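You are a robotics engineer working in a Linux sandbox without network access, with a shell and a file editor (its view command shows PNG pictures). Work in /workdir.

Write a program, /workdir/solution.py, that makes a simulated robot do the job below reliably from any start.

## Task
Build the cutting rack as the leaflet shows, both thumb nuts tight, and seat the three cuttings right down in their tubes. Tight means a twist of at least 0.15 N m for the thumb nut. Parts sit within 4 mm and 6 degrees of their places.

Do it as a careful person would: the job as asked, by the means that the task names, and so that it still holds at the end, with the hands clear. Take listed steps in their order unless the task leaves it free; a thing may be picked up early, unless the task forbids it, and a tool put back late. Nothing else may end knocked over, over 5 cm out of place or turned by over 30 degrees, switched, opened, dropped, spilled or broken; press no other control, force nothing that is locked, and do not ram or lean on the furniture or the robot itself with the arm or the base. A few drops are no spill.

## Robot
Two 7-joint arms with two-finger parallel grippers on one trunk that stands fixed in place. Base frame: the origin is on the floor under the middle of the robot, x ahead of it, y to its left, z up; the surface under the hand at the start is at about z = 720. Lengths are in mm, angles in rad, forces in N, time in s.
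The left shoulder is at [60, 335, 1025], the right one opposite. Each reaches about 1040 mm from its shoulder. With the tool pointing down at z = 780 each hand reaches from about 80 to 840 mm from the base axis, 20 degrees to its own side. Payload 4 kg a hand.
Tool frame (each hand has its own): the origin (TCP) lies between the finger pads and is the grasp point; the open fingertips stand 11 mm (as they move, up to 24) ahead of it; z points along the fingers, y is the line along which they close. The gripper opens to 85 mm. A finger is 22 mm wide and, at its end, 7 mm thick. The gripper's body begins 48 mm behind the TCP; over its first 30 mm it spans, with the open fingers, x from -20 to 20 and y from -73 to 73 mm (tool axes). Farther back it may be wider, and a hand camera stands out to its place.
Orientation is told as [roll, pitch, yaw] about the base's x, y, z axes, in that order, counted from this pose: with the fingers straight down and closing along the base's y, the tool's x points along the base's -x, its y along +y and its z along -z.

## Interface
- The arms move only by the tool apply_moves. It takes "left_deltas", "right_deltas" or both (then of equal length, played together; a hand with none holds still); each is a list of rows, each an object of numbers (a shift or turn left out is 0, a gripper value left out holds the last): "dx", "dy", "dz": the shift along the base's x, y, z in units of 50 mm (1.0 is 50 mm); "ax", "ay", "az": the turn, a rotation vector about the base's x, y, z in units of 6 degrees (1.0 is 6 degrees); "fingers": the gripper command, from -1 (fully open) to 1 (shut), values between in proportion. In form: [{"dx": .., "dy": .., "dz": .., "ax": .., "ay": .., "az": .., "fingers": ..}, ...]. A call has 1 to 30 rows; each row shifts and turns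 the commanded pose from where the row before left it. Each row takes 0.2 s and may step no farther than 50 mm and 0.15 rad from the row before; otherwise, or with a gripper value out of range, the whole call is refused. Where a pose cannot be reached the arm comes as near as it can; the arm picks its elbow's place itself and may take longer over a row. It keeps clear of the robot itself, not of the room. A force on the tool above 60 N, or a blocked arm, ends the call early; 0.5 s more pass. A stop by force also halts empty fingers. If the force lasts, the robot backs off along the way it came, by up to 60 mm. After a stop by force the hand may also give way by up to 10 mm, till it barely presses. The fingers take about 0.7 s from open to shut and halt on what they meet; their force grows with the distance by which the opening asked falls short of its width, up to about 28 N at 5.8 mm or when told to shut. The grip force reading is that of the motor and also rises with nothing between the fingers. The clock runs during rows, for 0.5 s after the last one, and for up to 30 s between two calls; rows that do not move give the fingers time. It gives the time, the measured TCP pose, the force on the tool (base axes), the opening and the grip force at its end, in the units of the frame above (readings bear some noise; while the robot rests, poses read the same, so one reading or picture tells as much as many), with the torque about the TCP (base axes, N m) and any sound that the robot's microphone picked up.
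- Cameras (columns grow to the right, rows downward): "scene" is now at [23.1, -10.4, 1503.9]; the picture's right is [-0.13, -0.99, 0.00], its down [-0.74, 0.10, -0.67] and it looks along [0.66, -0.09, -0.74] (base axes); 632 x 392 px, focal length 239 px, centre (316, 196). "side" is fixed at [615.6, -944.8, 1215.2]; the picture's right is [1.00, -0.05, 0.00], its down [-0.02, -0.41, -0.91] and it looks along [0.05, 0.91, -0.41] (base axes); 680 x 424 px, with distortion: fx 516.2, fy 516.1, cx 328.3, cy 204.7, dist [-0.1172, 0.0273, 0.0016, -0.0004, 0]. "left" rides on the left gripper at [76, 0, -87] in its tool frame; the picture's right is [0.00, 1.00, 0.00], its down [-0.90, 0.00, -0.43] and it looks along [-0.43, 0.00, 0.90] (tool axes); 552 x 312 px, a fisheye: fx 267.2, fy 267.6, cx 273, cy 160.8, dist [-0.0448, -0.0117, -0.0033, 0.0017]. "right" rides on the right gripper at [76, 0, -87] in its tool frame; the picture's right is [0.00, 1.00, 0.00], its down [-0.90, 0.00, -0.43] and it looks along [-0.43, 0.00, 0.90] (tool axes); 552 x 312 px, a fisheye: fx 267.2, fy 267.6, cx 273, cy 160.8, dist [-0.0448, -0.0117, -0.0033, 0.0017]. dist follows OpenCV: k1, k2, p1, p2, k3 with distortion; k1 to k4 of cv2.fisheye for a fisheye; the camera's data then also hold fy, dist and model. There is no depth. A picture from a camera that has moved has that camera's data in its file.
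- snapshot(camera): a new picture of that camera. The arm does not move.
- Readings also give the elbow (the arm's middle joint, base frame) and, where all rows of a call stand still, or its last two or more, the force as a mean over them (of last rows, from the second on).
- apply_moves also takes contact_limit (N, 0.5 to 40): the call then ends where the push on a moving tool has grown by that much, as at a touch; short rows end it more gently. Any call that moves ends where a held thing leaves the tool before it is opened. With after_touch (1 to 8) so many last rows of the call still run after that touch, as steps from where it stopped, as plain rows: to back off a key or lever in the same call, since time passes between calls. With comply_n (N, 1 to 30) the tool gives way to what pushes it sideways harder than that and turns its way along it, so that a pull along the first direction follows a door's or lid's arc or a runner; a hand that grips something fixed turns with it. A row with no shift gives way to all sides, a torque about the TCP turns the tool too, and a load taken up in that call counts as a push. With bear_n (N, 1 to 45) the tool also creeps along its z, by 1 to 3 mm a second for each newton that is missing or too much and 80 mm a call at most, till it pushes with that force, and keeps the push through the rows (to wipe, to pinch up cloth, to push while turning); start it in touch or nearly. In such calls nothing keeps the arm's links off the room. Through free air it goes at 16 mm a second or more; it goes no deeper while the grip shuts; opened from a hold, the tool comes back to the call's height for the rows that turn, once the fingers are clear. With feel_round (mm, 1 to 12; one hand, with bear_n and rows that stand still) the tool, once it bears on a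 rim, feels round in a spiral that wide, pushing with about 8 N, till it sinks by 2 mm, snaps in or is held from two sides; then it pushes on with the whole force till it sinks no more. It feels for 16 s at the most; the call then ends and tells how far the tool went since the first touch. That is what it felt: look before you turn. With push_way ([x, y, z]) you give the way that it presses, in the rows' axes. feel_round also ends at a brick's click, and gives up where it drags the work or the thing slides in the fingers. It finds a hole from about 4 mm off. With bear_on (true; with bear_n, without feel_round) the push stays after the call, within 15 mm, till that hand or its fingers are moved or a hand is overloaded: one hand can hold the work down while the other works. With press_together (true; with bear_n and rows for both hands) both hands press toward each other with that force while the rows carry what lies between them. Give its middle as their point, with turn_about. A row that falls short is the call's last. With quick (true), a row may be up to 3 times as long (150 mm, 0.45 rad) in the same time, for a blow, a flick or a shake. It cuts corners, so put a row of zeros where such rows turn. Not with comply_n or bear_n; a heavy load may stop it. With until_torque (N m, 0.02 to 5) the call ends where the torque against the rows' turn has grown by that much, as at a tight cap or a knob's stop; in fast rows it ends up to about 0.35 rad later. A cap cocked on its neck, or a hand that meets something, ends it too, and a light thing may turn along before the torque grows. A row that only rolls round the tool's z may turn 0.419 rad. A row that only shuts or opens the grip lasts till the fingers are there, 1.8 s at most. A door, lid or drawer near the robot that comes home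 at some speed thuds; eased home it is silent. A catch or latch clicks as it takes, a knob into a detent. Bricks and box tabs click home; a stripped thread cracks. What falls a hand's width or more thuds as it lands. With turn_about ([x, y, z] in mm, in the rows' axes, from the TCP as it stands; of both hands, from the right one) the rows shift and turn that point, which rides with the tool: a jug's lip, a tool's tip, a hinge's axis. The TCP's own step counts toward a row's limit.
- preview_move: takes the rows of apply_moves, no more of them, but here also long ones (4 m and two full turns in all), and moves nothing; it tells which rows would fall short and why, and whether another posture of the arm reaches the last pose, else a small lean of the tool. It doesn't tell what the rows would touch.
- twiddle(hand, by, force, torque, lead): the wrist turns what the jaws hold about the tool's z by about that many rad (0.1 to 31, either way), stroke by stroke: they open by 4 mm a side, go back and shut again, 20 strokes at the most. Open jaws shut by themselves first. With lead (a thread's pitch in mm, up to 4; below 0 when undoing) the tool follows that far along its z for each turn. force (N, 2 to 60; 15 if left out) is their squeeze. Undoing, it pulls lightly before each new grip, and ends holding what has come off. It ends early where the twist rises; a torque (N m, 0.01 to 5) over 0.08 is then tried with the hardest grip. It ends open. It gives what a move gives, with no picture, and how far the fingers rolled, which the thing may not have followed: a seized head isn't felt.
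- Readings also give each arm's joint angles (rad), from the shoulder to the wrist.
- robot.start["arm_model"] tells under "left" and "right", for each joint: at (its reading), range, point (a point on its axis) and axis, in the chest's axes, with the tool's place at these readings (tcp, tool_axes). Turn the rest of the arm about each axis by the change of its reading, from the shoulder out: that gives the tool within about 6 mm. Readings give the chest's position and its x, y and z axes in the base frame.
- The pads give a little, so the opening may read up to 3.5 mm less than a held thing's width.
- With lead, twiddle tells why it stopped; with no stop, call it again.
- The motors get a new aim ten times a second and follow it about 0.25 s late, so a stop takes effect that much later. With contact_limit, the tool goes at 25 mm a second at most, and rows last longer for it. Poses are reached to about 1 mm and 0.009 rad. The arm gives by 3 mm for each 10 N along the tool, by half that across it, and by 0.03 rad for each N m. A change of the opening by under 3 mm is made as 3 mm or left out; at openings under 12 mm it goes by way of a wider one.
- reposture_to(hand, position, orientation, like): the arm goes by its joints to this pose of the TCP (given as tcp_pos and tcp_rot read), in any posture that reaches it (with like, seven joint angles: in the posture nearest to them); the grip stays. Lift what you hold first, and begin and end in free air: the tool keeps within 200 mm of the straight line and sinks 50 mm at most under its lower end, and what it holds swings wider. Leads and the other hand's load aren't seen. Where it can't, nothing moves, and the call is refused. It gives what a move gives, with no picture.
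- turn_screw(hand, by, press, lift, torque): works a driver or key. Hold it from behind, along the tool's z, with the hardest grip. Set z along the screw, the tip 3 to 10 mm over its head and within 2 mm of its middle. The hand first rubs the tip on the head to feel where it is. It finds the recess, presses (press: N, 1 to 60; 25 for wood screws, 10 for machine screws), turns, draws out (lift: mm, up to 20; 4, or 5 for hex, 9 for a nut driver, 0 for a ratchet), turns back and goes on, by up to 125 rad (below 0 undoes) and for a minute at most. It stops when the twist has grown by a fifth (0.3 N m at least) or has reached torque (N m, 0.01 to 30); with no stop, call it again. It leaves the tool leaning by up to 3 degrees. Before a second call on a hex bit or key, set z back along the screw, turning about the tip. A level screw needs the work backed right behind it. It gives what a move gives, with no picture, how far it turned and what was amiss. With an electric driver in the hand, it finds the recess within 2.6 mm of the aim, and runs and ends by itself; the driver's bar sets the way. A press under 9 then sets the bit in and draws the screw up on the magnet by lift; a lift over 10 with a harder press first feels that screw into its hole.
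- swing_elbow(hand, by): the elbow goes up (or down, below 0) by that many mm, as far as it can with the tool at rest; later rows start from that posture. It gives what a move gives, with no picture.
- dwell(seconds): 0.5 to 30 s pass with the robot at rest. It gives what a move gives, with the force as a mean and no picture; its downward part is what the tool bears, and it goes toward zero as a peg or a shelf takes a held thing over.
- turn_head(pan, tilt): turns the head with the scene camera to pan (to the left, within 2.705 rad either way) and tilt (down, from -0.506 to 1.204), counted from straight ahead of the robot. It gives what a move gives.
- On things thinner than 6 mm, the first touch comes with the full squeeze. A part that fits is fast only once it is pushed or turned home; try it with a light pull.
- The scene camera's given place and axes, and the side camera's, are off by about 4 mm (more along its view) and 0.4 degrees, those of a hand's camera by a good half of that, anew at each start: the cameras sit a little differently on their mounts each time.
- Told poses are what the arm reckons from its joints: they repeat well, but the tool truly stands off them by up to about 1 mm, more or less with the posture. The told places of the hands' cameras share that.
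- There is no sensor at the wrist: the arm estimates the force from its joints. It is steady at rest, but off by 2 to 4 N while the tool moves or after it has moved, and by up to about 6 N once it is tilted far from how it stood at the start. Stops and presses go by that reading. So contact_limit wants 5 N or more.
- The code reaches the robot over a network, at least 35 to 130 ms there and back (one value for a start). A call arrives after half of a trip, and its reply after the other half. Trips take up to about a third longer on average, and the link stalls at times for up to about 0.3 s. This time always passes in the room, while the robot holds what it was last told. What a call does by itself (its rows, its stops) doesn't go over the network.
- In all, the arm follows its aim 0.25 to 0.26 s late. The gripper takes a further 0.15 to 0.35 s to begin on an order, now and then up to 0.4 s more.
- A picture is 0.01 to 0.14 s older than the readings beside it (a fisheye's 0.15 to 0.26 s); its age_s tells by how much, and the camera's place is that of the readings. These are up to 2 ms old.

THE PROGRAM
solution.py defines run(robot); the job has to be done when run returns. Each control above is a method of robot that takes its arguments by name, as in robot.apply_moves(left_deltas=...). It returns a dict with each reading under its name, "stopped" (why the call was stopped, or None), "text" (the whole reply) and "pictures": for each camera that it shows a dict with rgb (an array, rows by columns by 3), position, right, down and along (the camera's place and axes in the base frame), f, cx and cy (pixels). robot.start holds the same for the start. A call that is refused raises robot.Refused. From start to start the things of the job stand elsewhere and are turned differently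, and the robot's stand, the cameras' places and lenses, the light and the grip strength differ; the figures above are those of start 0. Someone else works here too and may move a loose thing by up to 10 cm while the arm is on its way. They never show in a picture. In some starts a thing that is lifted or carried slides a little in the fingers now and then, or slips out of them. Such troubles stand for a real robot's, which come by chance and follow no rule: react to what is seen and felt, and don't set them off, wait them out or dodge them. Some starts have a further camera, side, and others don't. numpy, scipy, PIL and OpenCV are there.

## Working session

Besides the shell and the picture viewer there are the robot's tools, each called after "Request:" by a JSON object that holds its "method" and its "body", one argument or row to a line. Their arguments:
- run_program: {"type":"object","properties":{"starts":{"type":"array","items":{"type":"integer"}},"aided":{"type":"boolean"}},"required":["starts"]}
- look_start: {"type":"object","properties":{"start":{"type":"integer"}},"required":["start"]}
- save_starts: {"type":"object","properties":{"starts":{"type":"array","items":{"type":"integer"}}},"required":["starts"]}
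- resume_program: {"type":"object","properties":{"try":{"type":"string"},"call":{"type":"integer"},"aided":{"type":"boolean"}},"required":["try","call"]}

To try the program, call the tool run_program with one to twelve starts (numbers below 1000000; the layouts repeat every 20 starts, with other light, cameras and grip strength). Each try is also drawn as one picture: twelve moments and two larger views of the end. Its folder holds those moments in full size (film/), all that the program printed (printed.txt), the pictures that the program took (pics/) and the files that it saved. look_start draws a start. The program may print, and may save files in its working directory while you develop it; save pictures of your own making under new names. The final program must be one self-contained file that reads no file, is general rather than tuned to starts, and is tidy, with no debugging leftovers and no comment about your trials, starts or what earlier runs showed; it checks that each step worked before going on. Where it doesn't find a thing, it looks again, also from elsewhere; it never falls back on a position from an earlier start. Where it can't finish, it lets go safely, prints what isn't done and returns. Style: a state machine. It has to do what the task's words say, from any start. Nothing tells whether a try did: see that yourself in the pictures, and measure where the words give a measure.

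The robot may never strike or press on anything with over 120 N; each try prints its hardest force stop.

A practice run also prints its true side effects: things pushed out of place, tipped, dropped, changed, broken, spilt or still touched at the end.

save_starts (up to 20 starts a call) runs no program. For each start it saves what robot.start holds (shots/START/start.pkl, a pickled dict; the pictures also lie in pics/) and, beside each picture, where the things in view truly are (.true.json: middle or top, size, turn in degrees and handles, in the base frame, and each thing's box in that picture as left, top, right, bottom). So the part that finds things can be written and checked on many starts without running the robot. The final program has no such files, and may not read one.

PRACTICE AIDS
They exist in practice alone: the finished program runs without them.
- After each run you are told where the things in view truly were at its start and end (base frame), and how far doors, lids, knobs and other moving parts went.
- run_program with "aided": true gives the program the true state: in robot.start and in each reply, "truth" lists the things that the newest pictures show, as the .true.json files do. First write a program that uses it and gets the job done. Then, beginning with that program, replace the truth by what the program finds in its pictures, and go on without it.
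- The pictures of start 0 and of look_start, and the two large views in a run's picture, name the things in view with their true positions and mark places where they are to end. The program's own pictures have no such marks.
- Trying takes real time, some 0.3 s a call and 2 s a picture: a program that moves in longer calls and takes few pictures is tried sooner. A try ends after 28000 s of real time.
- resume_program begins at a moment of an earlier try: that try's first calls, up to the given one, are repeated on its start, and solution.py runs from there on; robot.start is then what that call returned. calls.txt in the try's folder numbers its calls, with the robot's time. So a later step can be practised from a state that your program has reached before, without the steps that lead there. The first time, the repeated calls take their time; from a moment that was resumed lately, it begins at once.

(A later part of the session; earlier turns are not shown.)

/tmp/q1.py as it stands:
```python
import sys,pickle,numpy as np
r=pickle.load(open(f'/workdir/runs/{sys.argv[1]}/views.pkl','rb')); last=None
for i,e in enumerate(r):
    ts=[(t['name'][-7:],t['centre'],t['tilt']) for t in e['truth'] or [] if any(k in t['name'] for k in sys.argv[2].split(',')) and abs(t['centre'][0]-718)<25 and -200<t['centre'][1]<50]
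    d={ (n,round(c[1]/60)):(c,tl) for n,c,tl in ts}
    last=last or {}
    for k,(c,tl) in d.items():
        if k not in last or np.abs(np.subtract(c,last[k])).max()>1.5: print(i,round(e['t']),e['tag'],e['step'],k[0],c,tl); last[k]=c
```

Request:
{"method": "run_program", "body": {
  "starts": [130,131,132,133,134,135,136,137,138,139,140,141],
  "aided": true
}}

```text
start 130: the program ran to its end; ended at 1150 s after 398 calls; force stops 0; side effects: none; picture: runs/044_start130/film.png
truly, at the start (base frame, mm): rack upright middle [703.0, 235.0, 777.0], turned -90.0 degrees; rack upright middle [703.0, 160.0, 777.0], turned -90.0 degrees; tube rail middle [848.0, -75.0, 749.0], turned -90.0 degrees; rooting tube middle [698.0, -290.0, 778.0], turned -90.0 degrees; rooting tube middle [698.0, -359.0, 778.0], turned -90.0 degrees; rooting tube middle [698.0, -428.0, 778.0], turned -90.0 degrees; ivy cutting middle [612.0, -362.0, 779.0], turned -90.0 degrees; nerve plant cutting middle [613.0, -432.0, 775.0], turned -90.0 degrees; peperomia cutting middle [615.0, -295.0, 780.0], turned -90.0 degrees; thumb nut middle [608.0, 235.0, 739.0], turned -90.0 degrees; thumb nut middle [608.0, 160.0, 739.0], turned -90.0 degrees; cutting rack base middle [718.0, -75.0, 742.0], turned -90.0 degrees; cutting rack board middle [728.0, -75.0, 749.0], turned -90.0 degrees
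truly, at the end (base frame, mm): rack upright middle [703.0, 235.0, 777.0], turned -90.0 degrees; rack upright middle [799.0, -1.0, 763.0], turned -92.0 degrees; tube rail middle [849.0, -75.0, 749.0], turned -90.0 degrees; rooting tube middle [698.0, -290.0, 778.0], turned -90.0 degrees; rooting tube middle [698.0, -359.0, 778.0], turned -90.0 degrees; rooting tube middle [698.0, -428.0, 778.0], turned -90.0 degrees; ivy cutting middle [612.0, -362.0, 779.0], turned -90.0 degrees; nerve plant cutting middle [613.0, -432.0, 775.0], turned -90.0 degrees; peperomia cutting middle [615.0, -295.0, 780.0], turned -90.0 degrees; thumb nut middle [608.0, 235.0, 739.0], turned -90.0 degrees; thumb nut middle [608.0, 160.0, 739.0], turned -90.0 degrees
right upright: dropped by the harness
right upright: there is no room to take hold of the part
right upright: there is no room to take hold of the part
right upright: there is no room to take hold of the part
right upright: there is no room to take hold of the part
right upright: there is no room to take hold of the part
right upright: there is no room to take hold of the part
right upright: there is no room to take hold of the part
right upright: there is no room to take hold of the part
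right upright: there is no room to take hold of the part
right upright: there is no room to take hold of the part
right upright: there is no room to take hold of the part
Not done: right upright, left upright, rail, right thumb nut, left thumb nut, left tube, middle tube, right tube, green cutting, pink cutting, yellow cutting.

start 131: the program ran to its end; ended at 1831 s after 834 calls; force stops 0; side effects: cuttings tube1 broken; picture: runs/044_start131/film.png
truly, at the start (base frame, mm): rack upright middle [703.0, 235.0, 777.0], turned -90.0 degrees; rack upright middle [703.0, 160.0, 777.0], turned -90.0 degrees; tube rail middle [848.0, -75.0, 749.0], turned -90.0 degrees; rooting tube middle [698.0, -290.0, 778.0], turned -90.0 degrees; rooting tube middle [698.0, -359.0, 778.0], turned -90.0 degrees; rooting tube middle [698.0, -428.0, 778.0], turned -90.0 degrees; ivy cutting middle [612.0, -363.0, 779.0], turned -90.0 degrees; nerve plant cutting middle [613.0, -432.0, 775.0], turned -90.0 degrees; peperomia cutting middle [615.0, -296.0, 780.0], turned -90.0 degrees; thumb nut middle [608.0, 235.0, 739.0], turned -90.0 degrees; thumb nut middle [608.0, 160.0, 739.0], turned -90.0 degrees; cutting rack base middle [718.0, -75.0, 742.0], turned -90.0 degrees
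truly, at the end (base frame, mm): rack upright middle [210.0, 22.0, 53.0], turned -90.0 degrees; rack upright middle [595.0, -58.0, 745.0], turned -180.0 degrees; tube rail middle [581.0, -150.0, 753.0], turned 59.0 degrees; rooting tube middle [747.0, -107.0, 764.0], turned 50.0 degrees; rooting tube middle [-27151.0, -7385.0, -60000.0], turned -178.0 degrees; rooting tube middle [723.0, -164.0, 764.0], turned -3.0 degrees; ivy cutting middle [622.0, 120.0, 745.0], turned 85.0 degrees; nerve plant cutting middle [709.0, -391.0, 744.0], turned 97.0 degrees; peperomia cutting middle [612.0, -43.0, 772.0], turned -94.0 degrees; thumb nut middle [650.0, -193.0, 739.0], turned -21.0 degrees; thumb nut middle [639.0, -78.0, 756.0], turned 110.0 degrees
left tube: dropped by the harness
middle tube: dropped by the harness
pink cutting: dropped by the harness
pink cutting: there is no room to take hold of the part
pink cutting: there is no room to take hold of the part
pink cutting: there is no room to take hold of the part
pink cutting: there is no room to take hold of the part
pink cutting: there is no room to take hold of the part
pink cutting: there is no room to take hold of the part
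pink cutting: there is no room to take hold of the part
HARNESS SKIPS pink cutting
yellow cutting: dropped by the harness
yellow cutting: the part lies a little differently
yellow cutting: the part does not sit in its place
yellow cutting: the part does not sit in its place
yellow cutting: there is no room to take hold of the part
yellow cutting: the part lies a little differently
HARNESS SKIPS yellow cutting
green cutting: the part no longer sits in its place
green cutting: the part and the rack can't both be made out
green cutting: the part and the rack can't both be made out
green cutting: the part and the rack can't both be made out
green cutting: the elbow sinks too low
green cutting: the part lies a little differently
HARNESS SKIPS green cutting
The rack is built, both nuts are tight and the cuttings are seated.

start 132: the program ran to its end; ended at 823 s after 394 calls; force stops 0; side effects: none; picture: runs/044_start132/film.png
truly, at the start (base frame, mm): rack upright middle [703.0, 235.0, 777.0], turned -90.0 degrees; rack upright middle [703.0, 160.0, 777.0], turned -90.0 degrees; tube rail middle [848.0, -75.0, 749.0], turned -90.0 degrees; rooting tube middle [698.0, -290.0, 778.0], turned -90.0 degrees; rooting tube middle [698.0, -359.0, 778.0], turned -90.0 degrees; rooting tube middle [698.0, -428.0, 778.0], turned -90.0 degrees; ivy cutting middle [612.0, -363.0, 779.0], turned -90.0 degrees; nerve plant cutting middle [613.0, -432.0, 775.0], turned -90.0 degrees; peperomia cutting middle [615.0, -296.0, 780.0], turned -90.0 degrees; thumb nut middle [608.0, 235.0, 739.0], turned -90.0 degrees; thumb nut middle [608.0, 160.0, 739.0], turned -90.0 degrees; cutting rack base middle [718.0, -75.0, 742.0], turned -90.0 degrees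; cutting rack board middle [728.0, -75.0, 749.0], turned -90.0 degrees
truly, at the end (base frame, mm): rack upright middle [719.0, 15.0, 783.0], turned -90.0 degrees; rack upright middle [719.0, -165.0, 783.0], turned -90.0 degrees; tube rail middle [719.0, -74.0, 815.0], turned -90.0 degrees; rooting tube middle [720.0, -29.0, 793.0], turned -75.0 degrees; rooting tube middle [719.0, -75.0, 793.0], turned -60.0 degrees; rooting tube middle [719.0, -120.0, 793.0], turned -33.0 degrees; ivy cutting middle [719.0, -27.0, 839.0], turned -91.0 degrees; nerve plant cutting middle [718.0, -75.0, 835.0], turned 16.0 degrees; peperomia cutting middle [721.0, -120.0, 840.0], turned -69.0 degrees; thumb nut middle [719.0, 15.0, 833.0], turned -104.0 degrees; thumb nut middle [719.0, -165.0, 833.0], turned -105.0 degrees
right upright: dropped by the harness
left upright: dropped by the harness
right tube: dropped by the harness
pink cutting: dropped by the harness
yellow cutting: dropped by the harness
The rack is built, both nuts are tight and the cuttings are seated.

start 133: the program ran to its end; ended at 1220 s after 578 calls; force stops 0; side effects: none; picture: runs/044_start133/film.png
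truly, at the start (base frame, mm): rack upright middle [703.0, 235.0, 777.0], turned -90.0 degrees; rack upright middle [703.0, 160.0, 777.0], turned -90.0 degrees; tube rail middle [848.0, -75.0, 749.0], turned -90.0 degrees; rooting tube middle [698.0, -290.0, 778.0], turned -90.0 degrees; rooting tube middle [698.0, -359.0, 778.0], turned -90.0 degrees; rooting tube middle [698.0, -428.0, 778.0], turned -90.0 degrees; ivy cutting middle [612.0, -363.0, 779.0], turned -90.0 degrees; nerve plant cutting middle [613.0, -432.0, 775.0], turned -90.0 degrees; peperomia cutting middle [615.0, -296.0, 780.0], turned -90.0 degrees; thumb nut middle [608.0, 235.0, 739.0], turned -90.0 degrees; thumb nut middle [608.0, 160.0, 739.0], turned -90.0 degrees; cutting rack base middle [718.0, -75.0, 742.0], turned -90.0 degrees; cutting rack board middle [728.0, -75.0, 749.0], turned -90.0 degrees
truly, at the end (base frame, mm): rack upright middle [719.0, 14.0, 783.0], turned -89.0 degrees; rack upright middle [719.0, -165.0, 783.0], turned -90.0 degrees; tube rail middle [720.0, -75.0, 815.0], turned -90.0 degrees; rooting tube middle [719.0, -29.0, 793.0], turned -75.0 degrees; rooting tube middle [720.0, -76.0, 793.0], turned -48.0 degrees; rooting tube middle [720.0, -121.0, 793.0], turned -44.0 degrees; ivy cutting middle [718.0, -28.0, 839.0], turned -86.0 degrees; nerve plant cutting middle [721.0, -76.0, 835.0], turned 169.0 degrees; peperomia cutting middle [723.0, -122.0, 840.0], turned -88.0 degrees; thumb nut middle [719.0, 14.0, 833.0], turned -103.0 degrees; thumb nut middle [719.0, -165.0, 833.0], turned -106.0 degrees
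right upright: dropped by the harness
rail: dropped by the harness
rail: there is no room to take hold of the part
middle tube: dropped by the harness
right tube: the part does not sit in its place
green cutting: dropped by the harness
pink cutting: dropped by the harness
yellow cutting: dropped by the harness
g: the rack was leaning
The rack is built, both nuts are tight and the cuttings are seated.

start 134: the program ran to its end; ended at 1076 s after 486 calls; force stops 0; side effects: none; picture: runs/044_start134/film.png
truly, at the start (base frame, mm): rack upright middle [703.0, 235.0, 777.0], turned -90.0 degrees; rack upright middle [703.0, 160.0, 777.0], turned -90.0 degrees; tube rail middle [848.0, -75.0, 749.0], turned -90.0 degrees; rooting tube middle [698.0, -290.0, 778.0], turned -90.0 degrees; rooting tube middle [698.0, -359.0, 778.0], turned -90.0 degrees; rooting tube middle [698.0, -428.0, 778.0], turned -90.0 degrees; ivy cutting middle [612.0, -363.0, 779.0], turned -90.0 degrees; nerve plant cutting middle [613.0, -432.0, 775.0], turned -90.0 degrees; peperomia cutting middle [615.0, -296.0, 780.0], turned -90.0 degrees; thumb nut middle [608.0, 235.0, 739.0], turned -90.0 degrees; thumb nut middle [608.0, 160.0, 739.0], turned -90.0 degrees; cutting rack base middle [718.0, -75.0, 742.0], turned -90.0 degrees; cutting rack board middle [728.0, -75.0, 749.0], turned -90.0 degrees
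truly, at the end (base frame, mm): rack upright middle [718.0, 15.0, 783.0], turned -89.0 degrees; rack upright middle [719.0, -165.0, 783.0], turned -90.0 degrees; tube rail middle [719.0, -75.0, 815.0], turned -89.0 degrees; rooting tube middle [719.0, -28.0, 793.0], turned -75.0 degrees; rooting tube middle [719.0, -74.0, 793.0], turned -60.0 degrees; rooting tube middle [719.0, -120.0, 793.0], turned -31.0 degrees; ivy cutting middle [721.0, -29.0, 839.0], turned 136.0 degrees; nerve plant cutting middle [525.0, -132.0, 733.0], turned -75.0 degrees; peperomia cutting middle [722.0, -120.0, 840.0], turned -65.0 degrees; thumb nut middle [718.0, 15.0, 833.0], turned -106.0 degrees; thumb nut middle [719.0, -165.0, 833.0], turned -90.0 degrees
right tube: dropped by the harness
green cutting: dropped by the harness
pink cutting: dropped by the harness
pink cutting: a closer look does not show the part
pink cutting: a closer look does not show the part
pink cutting: the part is not in sight
pink cutting: a closer look does not show the part
pink cutting: a closer look does not show the part
pink cutting: the part is not in sight
pink cutting: the part is not in sight
HARNESS SKIPS pink cutting
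yellow cutting: dropped by the harness
The rack is built, both nuts are tight and the cuttings are seated.

start 135: the program ran to its end; ended at 934 s after 433 calls; force stops 0; side effects: cuttings tube1 is still touched; picture: runs/044_start135/film.png
truly, at the start (base frame, mm): rack upright middle [703.0, 235.0, 777.0], turned -90.0 degrees; rack upright middle [703.0, 160.0, 777.0], turned -90.0 degrees; tube rail middle [848.0, -75.0, 749.0], turned -90.0 degrees; rooting tube middle [698.0, -290.0, 778.0], turned -90.0 degrees; rooting tube middle [698.0, -359.0, 778.0], turned -90.0 degrees; rooting tube middle [698.0, -428.0, 778.0], turned -90.0 degrees; ivy cutting middle [612.0, -363.0, 779.0], turned -90.0 degrees; nerve plant cutting middle [613.0, -432.0, 775.0], turned -90.0 degrees; peperomia cutting middle [615.0, -296.0, 780.0], turned -90.0 degrees; thumb nut middle [608.0, 235.0, 739.0], turned -90.0 degrees; thumb nut middle [608.0, 160.0, 739.0], turned -90.0 degrees; cutting rack base middle [718.0, -75.0, 742.0], turned -90.0 degrees; cutting rack board middle [728.0, -75.0, 749.0], turned -90.0 degrees
truly, at the end (base frame, mm): rack upright middle [717.0, 15.0, 783.0], turned -89.0 degrees; rack upright middle [717.0, -164.0, 783.0], turned 89.0 degrees; tube rail middle [717.0, -75.0, 815.0], turned -90.0 degrees; rooting tube middle [717.0, -29.0, 793.0], turned -75.0 degrees; rooting tube middle [458.0, -384.0, 944.0], turned 47.0 degrees; rooting tube middle [698.0, -428.0, 778.0], turned -90.0 degrees; ivy cutting middle [612.0, -363.0, 779.0], turned -90.0 degrees; nerve plant cutting middle [613.0, -432.0, 775.0], turned -90.0 degrees; peperomia cutting middle [615.0, -296.0, 780.0], turned -90.0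 degrees; thumb nut middle [717.0, 15.0, 833.0], turned -106.0 degrees; thumb nut middle [717.0, -164.0, 833.0], turned -108.0 degrees
right upright: dropped by the harness
right upright: the part slipped out of the fingers
right upright: something is in the way of the fingers
right upright: the fingers shut at 49.5 mm
right upright: the robot refused reposture_to: it found no way there; nothing moved
right thumb nut: the part slipped out of the fingers
middle tube: dropped by the harness
middle tube: the arm fell short
middle tube: the robot refused reposture_to: it found no way there; nothing moved
middle tube: the arm fell short
middle tube: the robot refused reposture_to: it found no way there; nothing moved
middle tube: the arm fell short
middle tube: the robot refused reposture_to: it found no way there; nothing moved
middle tube: the arm fell short
middle tube: the robot refused reposture_to: it found no way there; nothing moved
Not done: middle tube, right tube, green cutting, pink cutting, yellow cutting.

start 136: the program ran to its end; ended at 830 s after 313 calls; force stops 0; side effects: none; picture: runs/044_start136/film.png
truly, at the start (base frame, mm): rack upright middle [703.0, 235.0, 777.0], turned -90.0 degrees; rack upright middle [703.0, 160.0, 777.0], turned -90.0 degrees; tube rail middle [848.0, -75.0, 749.0], turned -90.0 degrees; rooting tube middle [698.0, -290.0, 778.0], turned -90.0 degrees; rooting tube middle [698.0, -359.0, 778.0], turned -90.0 degrees; rooting tube middle [698.0, -428.0, 778.0], turned -90.0 degrees; ivy cutting middle [612.0, -363.0, 779.0], turned -90.0 degrees; nerve plant cutting middle [613.0, -432.0, 775.0], turned -90.0 degrees; peperomia cutting middle [615.0, -296.0, 780.0], turned -90.0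 degrees; thumb nut middle [608.0, 235.0, 739.0], turned -90.0 degrees; thumb nut middle [608.0, 160.0, 739.0], turned -90.0 degrees; cutting rack base middle [718.0, -75.0, 742.0], turned -90.0 degrees; cutting rack board middle [728.0, -75.0, 749.0], turned -90.0 degrees
truly, at the end (base frame, mm): rack upright middle [716.0, 88.0, 739.0], turned 94.0 degrees; rack upright middle [717.0, -166.0, 783.0], turned -90.0 degrees; tube rail middle [848.0, -75.0, 749.0], turned -90.0 degrees; rooting tube middle [698.0, -290.0, 778.0], turned -90.0 degrees; rooting tube middle [698.0, -359.0, 778.0], turned -90.0 degrees; rooting tube middle [698.0, -428.0, 778.0], turned -90.0 degrees; ivy cutting middle [612.0, -363.0, 779.0], turned -90.0 degrees; nerve plant cutting middle [613.0, -432.0, 775.0], turned -90.0 degrees; peperomia cutting middle [615.0, -296.0, 780.0], turned -90.0 degrees; thumb nut middle [608.0, 235.0, 739.0], turned -90.0 degrees; thumb nut middle [608.0, 160.0, 739.0], turned -90.0 degrees
truly, parts that move: clip jar lid turns from 0 (shut) to 220 (open) degrees: 220 at the start, 220 to 220 on the way, 220 at the end
left upright: dropped by the harness
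left upright: a closer look does not show the part
left upright: a closer look does not show the part
left upright: a closer look does not show the part
left upright: a closer look does not show the part
left upright: a closer look does not show the part
left upright: a closer look does not show the part
left upright: a closer look does not show the part
left upright: a closer look does not show the part
left upright: a closer look does not show the part
left upright: a closer look does not show the part
left upright: the part is not in sight
Not done: left upright, rail, right thumb nut, left thumb nut, left tube, middle tube, right tube, green cutting, pink cutting, yellow cutting.

start 137: the program ran to its end; ended at 1679 s after 733 calls; force stops 0; side effects: cuttings tube2 broken; picture: runs/044_start137/film.png
truly, at the start (base frame, mm): rack upright middle [703.0, 235.0, 777.0], turned -90.0 degrees; rack upright middle [703.0, 160.0, 777.0], turned -90.0 degrees; tube rail middle [848.0, -75.0, 749.0], turned -90.0 degrees; rooting tube middle [698.0, -290.0, 778.0], turned -90.0 degrees; rooting tube middle [698.0, -359.0, 778.0], turned -90.0 degrees; rooting tube middle [698.0, -428.0, 778.0], turned -90.0 degrees; ivy cutting middle [612.0, -363.0, 779.0], turned -90.0 degrees; nerve plant cutting middle [613.0, -432.0, 775.0], turned -90.0 degrees; peperomia cutting middle [615.0, -296.0, 780.0], turned -90.0 degrees; thumb nut middle [608.0, 235.0, 739.0], turned -90.0 degrees; thumb nut middle [608.0, 160.0, 739.0], turned -90.0 degrees; cutting rack base middle [718.0, -75.0, 742.0], turned -90.0 degrees
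truly, at the end (base frame, mm): rack upright middle [719.0, 15.0, 783.0], turned -90.0 degrees; rack upright middle [719.0, -165.0, 783.0], turned -90.0 degrees; tube rail middle [720.0, -75.0, 815.0], turned -90.0 degrees; rooting tube middle [719.0, -29.0, 793.0], turned -49.0 degrees; rooting tube middle [720.0, -76.0, 793.0], turned -62.0 degrees; rooting tube middle [-28120.0, -7338.0, -60032.0], turned 4.0 degrees; ivy cutting middle [620.0, -234.0, 775.0], turned 160.0 degrees; nerve plant cutting middle [720.0, -77.0, 835.0], turned 81.0 degrees; peperomia cutting middle [616.0, -296.0, 780.0], turned -87.0 degrees; thumb nut middle [719.0, 15.0, 833.0], turned -105.0 degrees; thumb nut middle [719.0, -165.0, 833.0], turned -120.0 degrees
left upright: dropped by the harness
left tube: dropped by the harness
middle tube: dropped by the harness
right tube: dropped by the harness
right tube: a closer look does not show the part
right tube: a closer look does not show the part
right tube: the part is not in sight
right tube: a closer look does not show the part
right tube: a closer look does not show the part
right tube: the part is not in sight
right tube: a closer look does not show the part
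HARNESS SKIPS right tube
green cutting: dropped by the harness
green cutting: a closer look does not show the part
green cutting: a closer look does not show the part
green cutting: a closer look does not show the part
green cutting: a closer look does not show the part
green cutting: a closer look does not show the part
green cutting: the part is not in sight
green cutting: a closer look does not show the part
HARNESS SKIPS green cutting
pink cutting: dropped by the harness
pink cutting: there is no room to take hold of the part
The rack is built, both nuts are tight and the cuttings are seated.

start 138: the program ran to its end; ended at 1838 s after 734 calls; force stops 0; side effects: none; picture: runs/044_start138/film.png
truly, at the start (base frame, mm): rack upright middle [703.0, 235.0, 777.0], turned -90.0 degrees; rack upright middle [703.0, 160.0, 777.0], turned -90.0 degrees; tube rail middle [848.0, -75.0, 749.0], turned -90.0 degrees; rooting tube middle [698.0, -290.0, 778.0], turned -90.0 degrees; rooting tube middle [698.0, -359.0, 778.0], turned -90.0 degrees; rooting tube middle [698.0, -428.0, 778.0], turned -90.0 degrees; ivy cutting middle [612.0, -363.0, 779.0], turned -90.0 degrees; nerve plant cutting middle [613.0, -432.0, 775.0], turned -90.0 degrees; peperomia cutting middle [615.0, -296.0, 780.0], turned -90.0 degrees; thumb nut middle [608.0, 235.0, 739.0], turned -90.0 degrees; thumb nut middle [608.0, 160.0, 739.0], turned -90.0 degrees; cutting rack base middle [718.0, -75.0, 742.0], turned -90.0 degrees; cutting rack board middle [728.0, -75.0, 749.0], turned -90.0 degrees
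truly, at the end (base frame, mm): rack upright middle [717.0, 15.0, 783.0], turned -90.0 degrees; rack upright middle [718.0, -164.0, 783.0], turned -91.0 degrees; tube rail middle [717.0, -75.0, 815.0], turned -90.0 degrees; rooting tube middle [717.0, -29.0, 793.0], turned -75.0 degrees; rooting tube middle [718.0, -75.0, 793.0], turned -102.0 degrees; rooting tube middle [718.0, -121.0, 793.0], turned -91.0 degrees; ivy cutting middle [719.0, -28.0, 839.0], turned 161.0 degrees; nerve plant cutting middle [718.0, -76.0, 835.0], turned 88.0 degrees; peperomia cutting middle [720.0, -121.0, 840.0], turned -70.0 degrees; thumb nut middle [717.0, 15.0, 827.0], turned -132.0 degrees; thumb nut middle [718.0, -164.0, 827.0], turned -154.0 degrees
left upright: dropped by the harness
right thumb nut: stands up to 0.27 N m
left thumb nut: stands up to 0.32 N m
middle tube: dropped by the harness
green cutting: dropped by the harness
green cutting: a closer look does not show the part
green cutting: there is no room to take hold of the part
green cutting: there is no room to take hold of the part
pink cutting: dropped by the harness
pink cutting: a closer look does not show the part
pink cutting: a closer look does not show the part
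pink cutting: the part lies a little differently
yellow cutting: dropped by the harness
yellow cutting: the part and the rack can't both be made out
yellow cutting: the part and the rack can't both be made out
yellow cutting: the part and the rack can't both be made out
yellow cutting: the part is not where it was seen
The rack is built, both nuts are tight and the cuttings are seated.

start 139: the program ran to its end; ended at 1104 s after 491 calls; force stops 0; side effects: none; picture: runs/044_start139/film.png
truly, at the start (base frame, mm): rack upright middle [703.0, 235.0, 777.0], turned -90.0 degrees; rack upright middle [703.0, 160.0, 777.0], turned -90.0 degrees; tube rail middle [848.0, -75.0, 749.0], turned -90.0 degrees; rooting tube middle [698.0, -290.0, 778.0], turned -90.0 degrees; rooting tube middle [698.0, -359.0, 778.0], turned -90.0 degrees; rooting tube middle [698.0, -428.0, 778.0], turned -90.0 degrees; ivy cutting middle [612.0, -362.0, 779.0], turned -90.0 degrees; nerve plant cutting middle [613.0, -432.0, 775.0], turned -90.0 degrees; peperomia cutting middle [615.0, -295.0, 780.0], turned -90.0 degrees; thumb nut middle [608.0, 235.0, 739.0], turned -90.0 degrees; thumb nut middle [608.0, 160.0, 739.0], turned -90.0 degrees; cutting rack base middle [718.0, -75.0, 742.0], turned -90.0 degrees; cutting rack board middle [728.0, -75.0, 749.0], turned -90.0 degrees
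truly, at the end (base frame, mm): rack upright middle [718.0, 15.0, 783.0], turned -90.0 degrees; rack upright middle [718.0, -165.0, 783.0], turned -90.0 degrees; tube rail middle [717.0, -76.0, 815.0], turned -90.0 degrees; rooting tube middle [718.0, -30.0, 793.0], turned -76.0 degrees; rooting tube middle [718.0, -75.0, 793.0], turned -60.0 degrees; rooting tube middle [717.0, -122.0, 793.0], turned -165.0 degrees; ivy cutting middle [717.0, -28.0, 839.0], turned -90.0 degrees; nerve plant cutting middle [642.0, -307.0, 745.0], turned -172.0 degrees; peperomia cutting middle [719.0, -120.0, 840.0], turned -65.0 degrees; thumb nut middle [718.0, 15.0, 833.0], turned -106.0 degrees; thumb nut middle [718.0, -165.0, 833.0], turned -104.0 degrees
left tube: the part does not sit in its place
right tube: dropped by the harness
pink cutting: dropped by the harness
pink cutting: a closer look does not show the part
pink cutting: a closer look does not show the part
pink cutting: a closer look does not show the part
pink cutting: the part is not in sight
pink cutting: a closer look does not show the part
pink cutting: a closer look does not show the part
pink cutting: the part is not in sight
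HARNESS SKIPS pink cutting
The rack is built, both nuts are tight and the cuttings are seated.

start 140: the program ran to its end; ended at 792 s after 381 calls; force stops 0; side effects: none; picture: runs/044_start140/film.png
truly, at the start (base frame, mm): rack upright middle [703.0, 235.0, 777.0], turned -90.0 degrees; rack upright middle [703.0, 160.0, 777.0], turned -90.0 degrees; tube rail middle [848.0, -75.0, 749.0], turned -90.0 degrees; rooting tube middle [698.0, -290.0, 778.0], turned -90.0 degrees; rooting tube middle [698.0, -359.0, 778.0], turned -90.0 degrees; rooting tube middle [698.0, -428.0, 778.0], turned -90.0 degrees; ivy cutting middle [612.0, -363.0, 779.0], turned -90.0 degrees; nerve plant cutting middle [613.0, -432.0, 775.0], turned -90.0 degrees; peperomia cutting middle [615.0, -296.0, 780.0], turned -90.0 degrees; thumb nut middle [608.0, 235.0, 739.0], turned -90.0 degrees; thumb nut middle [608.0, 160.0, 739.0], turned -90.0 degrees; cutting rack base middle [718.0, -75.0, 742.0], turned -90.0 degrees; cutting rack board middle [728.0, -75.0, 749.0], turned -90.0 degrees
truly, at the end (base frame, mm): rack upright middle [719.0, 15.0, 783.0], turned 91.0 degrees; rack upright middle [719.0, -165.0, 783.0], turned -90.0 degrees; tube rail middle [719.0, -74.0, 815.0], turned -90.0 degrees; rooting tube middle [718.0, -28.0, 793.0], turned -75.0 degrees; rooting tube middle [719.0, -74.0, 793.0], turned -60.0 degrees; rooting tube middle [719.0, -120.0, 793.0], turned -91.0 degrees; ivy cutting middle [720.0, -28.0, 839.0], turned 143.0 degrees; nerve plant cutting middle [718.0, -72.0, 835.0], turned -88.0 degrees; peperomia cutting middle [722.0, -120.0, 840.0], turned -84.0 degrees; thumb nut middle [719.0, 15.0, 833.0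], turned -105.0 degrees; thumb nut middle [719.0, -165.0, 833.0], turned -104.0 degrees
left upright: dropped by the harness
green cutting: dropped by the harness
yellow cutting: dropped by the harness
g: the rack was leaning
The rack is built, both nuts are tight and the cuttings are seated.

start 141: the program ran to its end; ended at 985 s after 396 calls; force stops 0; side effects: none; picture: runs/044_start141/film.png
truly, at the start (base frame, mm): rack upright middle [703.0, 235.0, 777.0], turned -90.0 degrees; rack upright middle [703.0, 160.0, 777.0], turned -90.0 degrees; tube rail middle [848.0, -75.0, 749.0], turned -90.0 degrees; rooting tube middle [698.0, -290.0, 778.0], turned -90.0 degrees; rooting tube middle [698.0, -359.0, 778.0], turned -90.0 degrees; rooting tube middle [698.0, -428.0, 778.0], turned -90.0 degrees; ivy cutting middle [612.0, -363.0, 779.0], turned -90.0 degrees; nerve plant cutting middle [613.0, -432.0, 775.0], turned -90.0 degrees; peperomia cutting middle [615.0, -296.0, 780.0], turned -90.0 degrees; thumb nut middle [608.0, 235.0, 739.0], turned -90.0 degrees; thumb nut middle [608.0, 160.0, 739.0], turned -90.0 degrees; cutting rack base middle [718.0, -75.0, 742.0], turned -90.0 degrees; cutting rack board middle [728.0, -75.0, 749.0], turned -90.0 degrees
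truly, at the end (base frame, mm): rack upright middle [862.0, -87.0, 739.0], turned 146.0 degrees; rack upright middle [717.0, -166.0, 783.0], turned -90.0 degrees; tube rail middle [619.0, -60.0, 737.0], turned -91.0 degrees; rooting tube middle [698.0, -290.0, 778.0], turned -90.0 degrees; rooting tube middle [698.0, -359.0, 778.0], turned -90.0 degrees; rooting tube middle [698.0, -428.0, 778.0], turned -90.0 degrees; ivy cutting middle [612.0, -363.0, 779.0], turned -90.0 degrees; nerve plant cutting middle [613.0, -432.0, 775.0], turned -90.0 degrees; peperomia cutting middle [615.0, -296.0, 780.0], turned -90.0 degrees; thumb nut middle [608.0, 235.0, 739.0], turned -90.0 degrees; thumb nut middle [608.0, 160.0, 739.0], turned -90.0 degrees
right upright: dropped by the harness
rail: dropped by the harness
rail: there is no room to take hold of the part
rail: there is no room to take hold of the part
rail: the part does not sit in its place
rail: the part does not go in
rail: the part does not go in
rail: the part does not sit in its place
rail: the part does not go in
rail: the part is not where it was seen
rail: the part does not sit in its place
rail: the part does not go in
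Not done: rail, right thumb nut, left thumb nut, left tube, middle tube, right tube, green cutting, pink cutting, yellow cutting.
```

```bash
cd /workdir; cp -r src old/src_044; sed -i 's/^r=pickle/r=pickle/' /tmp/q1.py; python3 /tmp/q1.py 044_start131 "upright,rail,base" | tail -8; grep -E "PRINT" runs/044_start131/log.txt | tail -16 | cut -c1-90
```

```text
7 87 align right upright upright [717.0, -165.0, 860.0] 0
8 89 align right upright upright [718.0, -165.0, 818.0] 0
9 94 insert right upright upright [719.0, -165.0, 784.0] 1
12 111 align left upright upright [718.0, 15.0, 862.0] 0
13 113 align left upright upright [719.0, 16.0, 821.0] 0
14 118 insert left upright upright [719.0, 16.0, 783.0] 0
18 149 insert rail be rail [719.0, -73.0, 815.0] 1
22 189 insert right thumb nut be rail [718.0, -75.0, 815.0] 0
1225.2 PRINT HARNESS SKIPS pink cutting
1255.3 PRINT yellow cutting: dropped by the harness
1305.1 PRINT yellow cutting: the part lies a little differently
1425.7 PRINT yellow cutting: the part does not sit in its place
1462.0 PRINT yellow cutting: the part does not sit in its place
1507.8 PRINT yellow cutting: there is no room to take hold of the part
1604.3 PRINT yellow cutting: the part lies a little differently
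1604.3 PRINT HARNESS SKIPS yellow cutting
1623.5 PRINT green cutting: the part no longer sits in its place
1718.0 PRINT green cutting: the part and the rack can't both be made out
1736.8 PRINT green cutting: the part and the rack can't both be made out
1738.5 PRINT green cutting: the part and the rack can't both be made out
1745.2 PRINT green cutting: the elbow sinks too low
1792.6 PRINT green cutting: the part lies a little differently
1792.6 PRINT HARNESS SKIPS green cutting
1830.7 PRINT The rack is built, both nuts are tight and the cuttings are seated.
```

```bash
cd /workdir && ls && wc -l src/*.py && cat lg.sh st.sh seg.sh mk.sh
```

```text
anom.py
bundle.py
cam.py
colset.py
dv.py
dw.py
ed.py
explib.py
hook_drop.py
hook_x.py
ins.sh
lg.sh
mk.sh
nutset.py
old
pics
rect.py
runs
seg.sh
shots
solution.py
src
st.sh
start0
t1.py
t10.py
t11.py
t12.py
t13.py
t14.py
t15.py
t2.py
t3.py
t4.py
t5.py
t6.py
t7.py
t8.py
t9.py
tw.sh
v
vl.py
   232 src/a_geometry.py
   270 src/b_kit.py
   340 src/c_vision.py
   212 src/d_hands.py
   156 src/e_planning.py
   138 src/f_scene.py
   545 src/g_job.py
   116 src/z_dev.py
  2009 total
#!/bin/bash
# lg.sh run t0 t1 : compact log
awk -v a=$2 -v b=$3 '$1+0>=a && $1+0<=b' runs/$1/log.txt | grep -v " look " | sed -E "s/apply_m//; s/\{'contact_limit': ([0-9.]+)\}/L\1/; s/\{'bear_n.*\} ->/FEEL ->/; s/twiddle.*->/twiddle/; s/stopped in row ([0-9]+) \([a-z]+ hand\)/STOP\1/; s/ +/ /g; s/\[ /[/g; s/the (right|left) tool went since the first touch/WENT/" | cut -c1-${W:-165}
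#!/bin/bash
# st.sh run [t0 t1] : states, prints, searches, plans
awk -v a=${2:-0} -v b=${3:-99999} '$1+0>=a && $1+0<=b' runs/$1/log.txt | grep -E "PRINT|NOREACH|search|plan |MISS|NUDGE|LAY_DOWN|PUT_BACK|SEEK|STUDY|VERIFY" | sed -E "s/ +/ /g; s/\[ /[/g; s/\. / /g; s/\.\]/]/g" | cut -c1-${W:-230}
#!/bin/bash
# seg.sh run 'from' 'to' [pattern]
grep -E "${4:-PRINT|plan |search|NOREACH|PUT_BACK|LAY_DOWN}" runs/$1/log.txt | awk "/$2/{f=1} /$3/{f=0} f" | sed -E "s/ +/ /g; s/\[ /[/g; s/\. / /g; s/\.\]/]/g; s/; 0\.[0-2][0-9] \[[^]]*\] t[0-9]+//g; s/ err \[[^]]*\]//; s/\.0([],])/\1/g" | cut -c1-${W:-170}
#!/bin/bash
# mk.sh [dev [hook]] : builds solution.py
cd /workdir
if [ "$1" = dev ]; then cat src/[a-y]*.py src/z_dev.py $2 > solution.py; else cat src/[a-y]*.py > solution.py; fi
python3 -c "import ast;ast.parse(open('solution.py').read())" && wc -l solution.py
```

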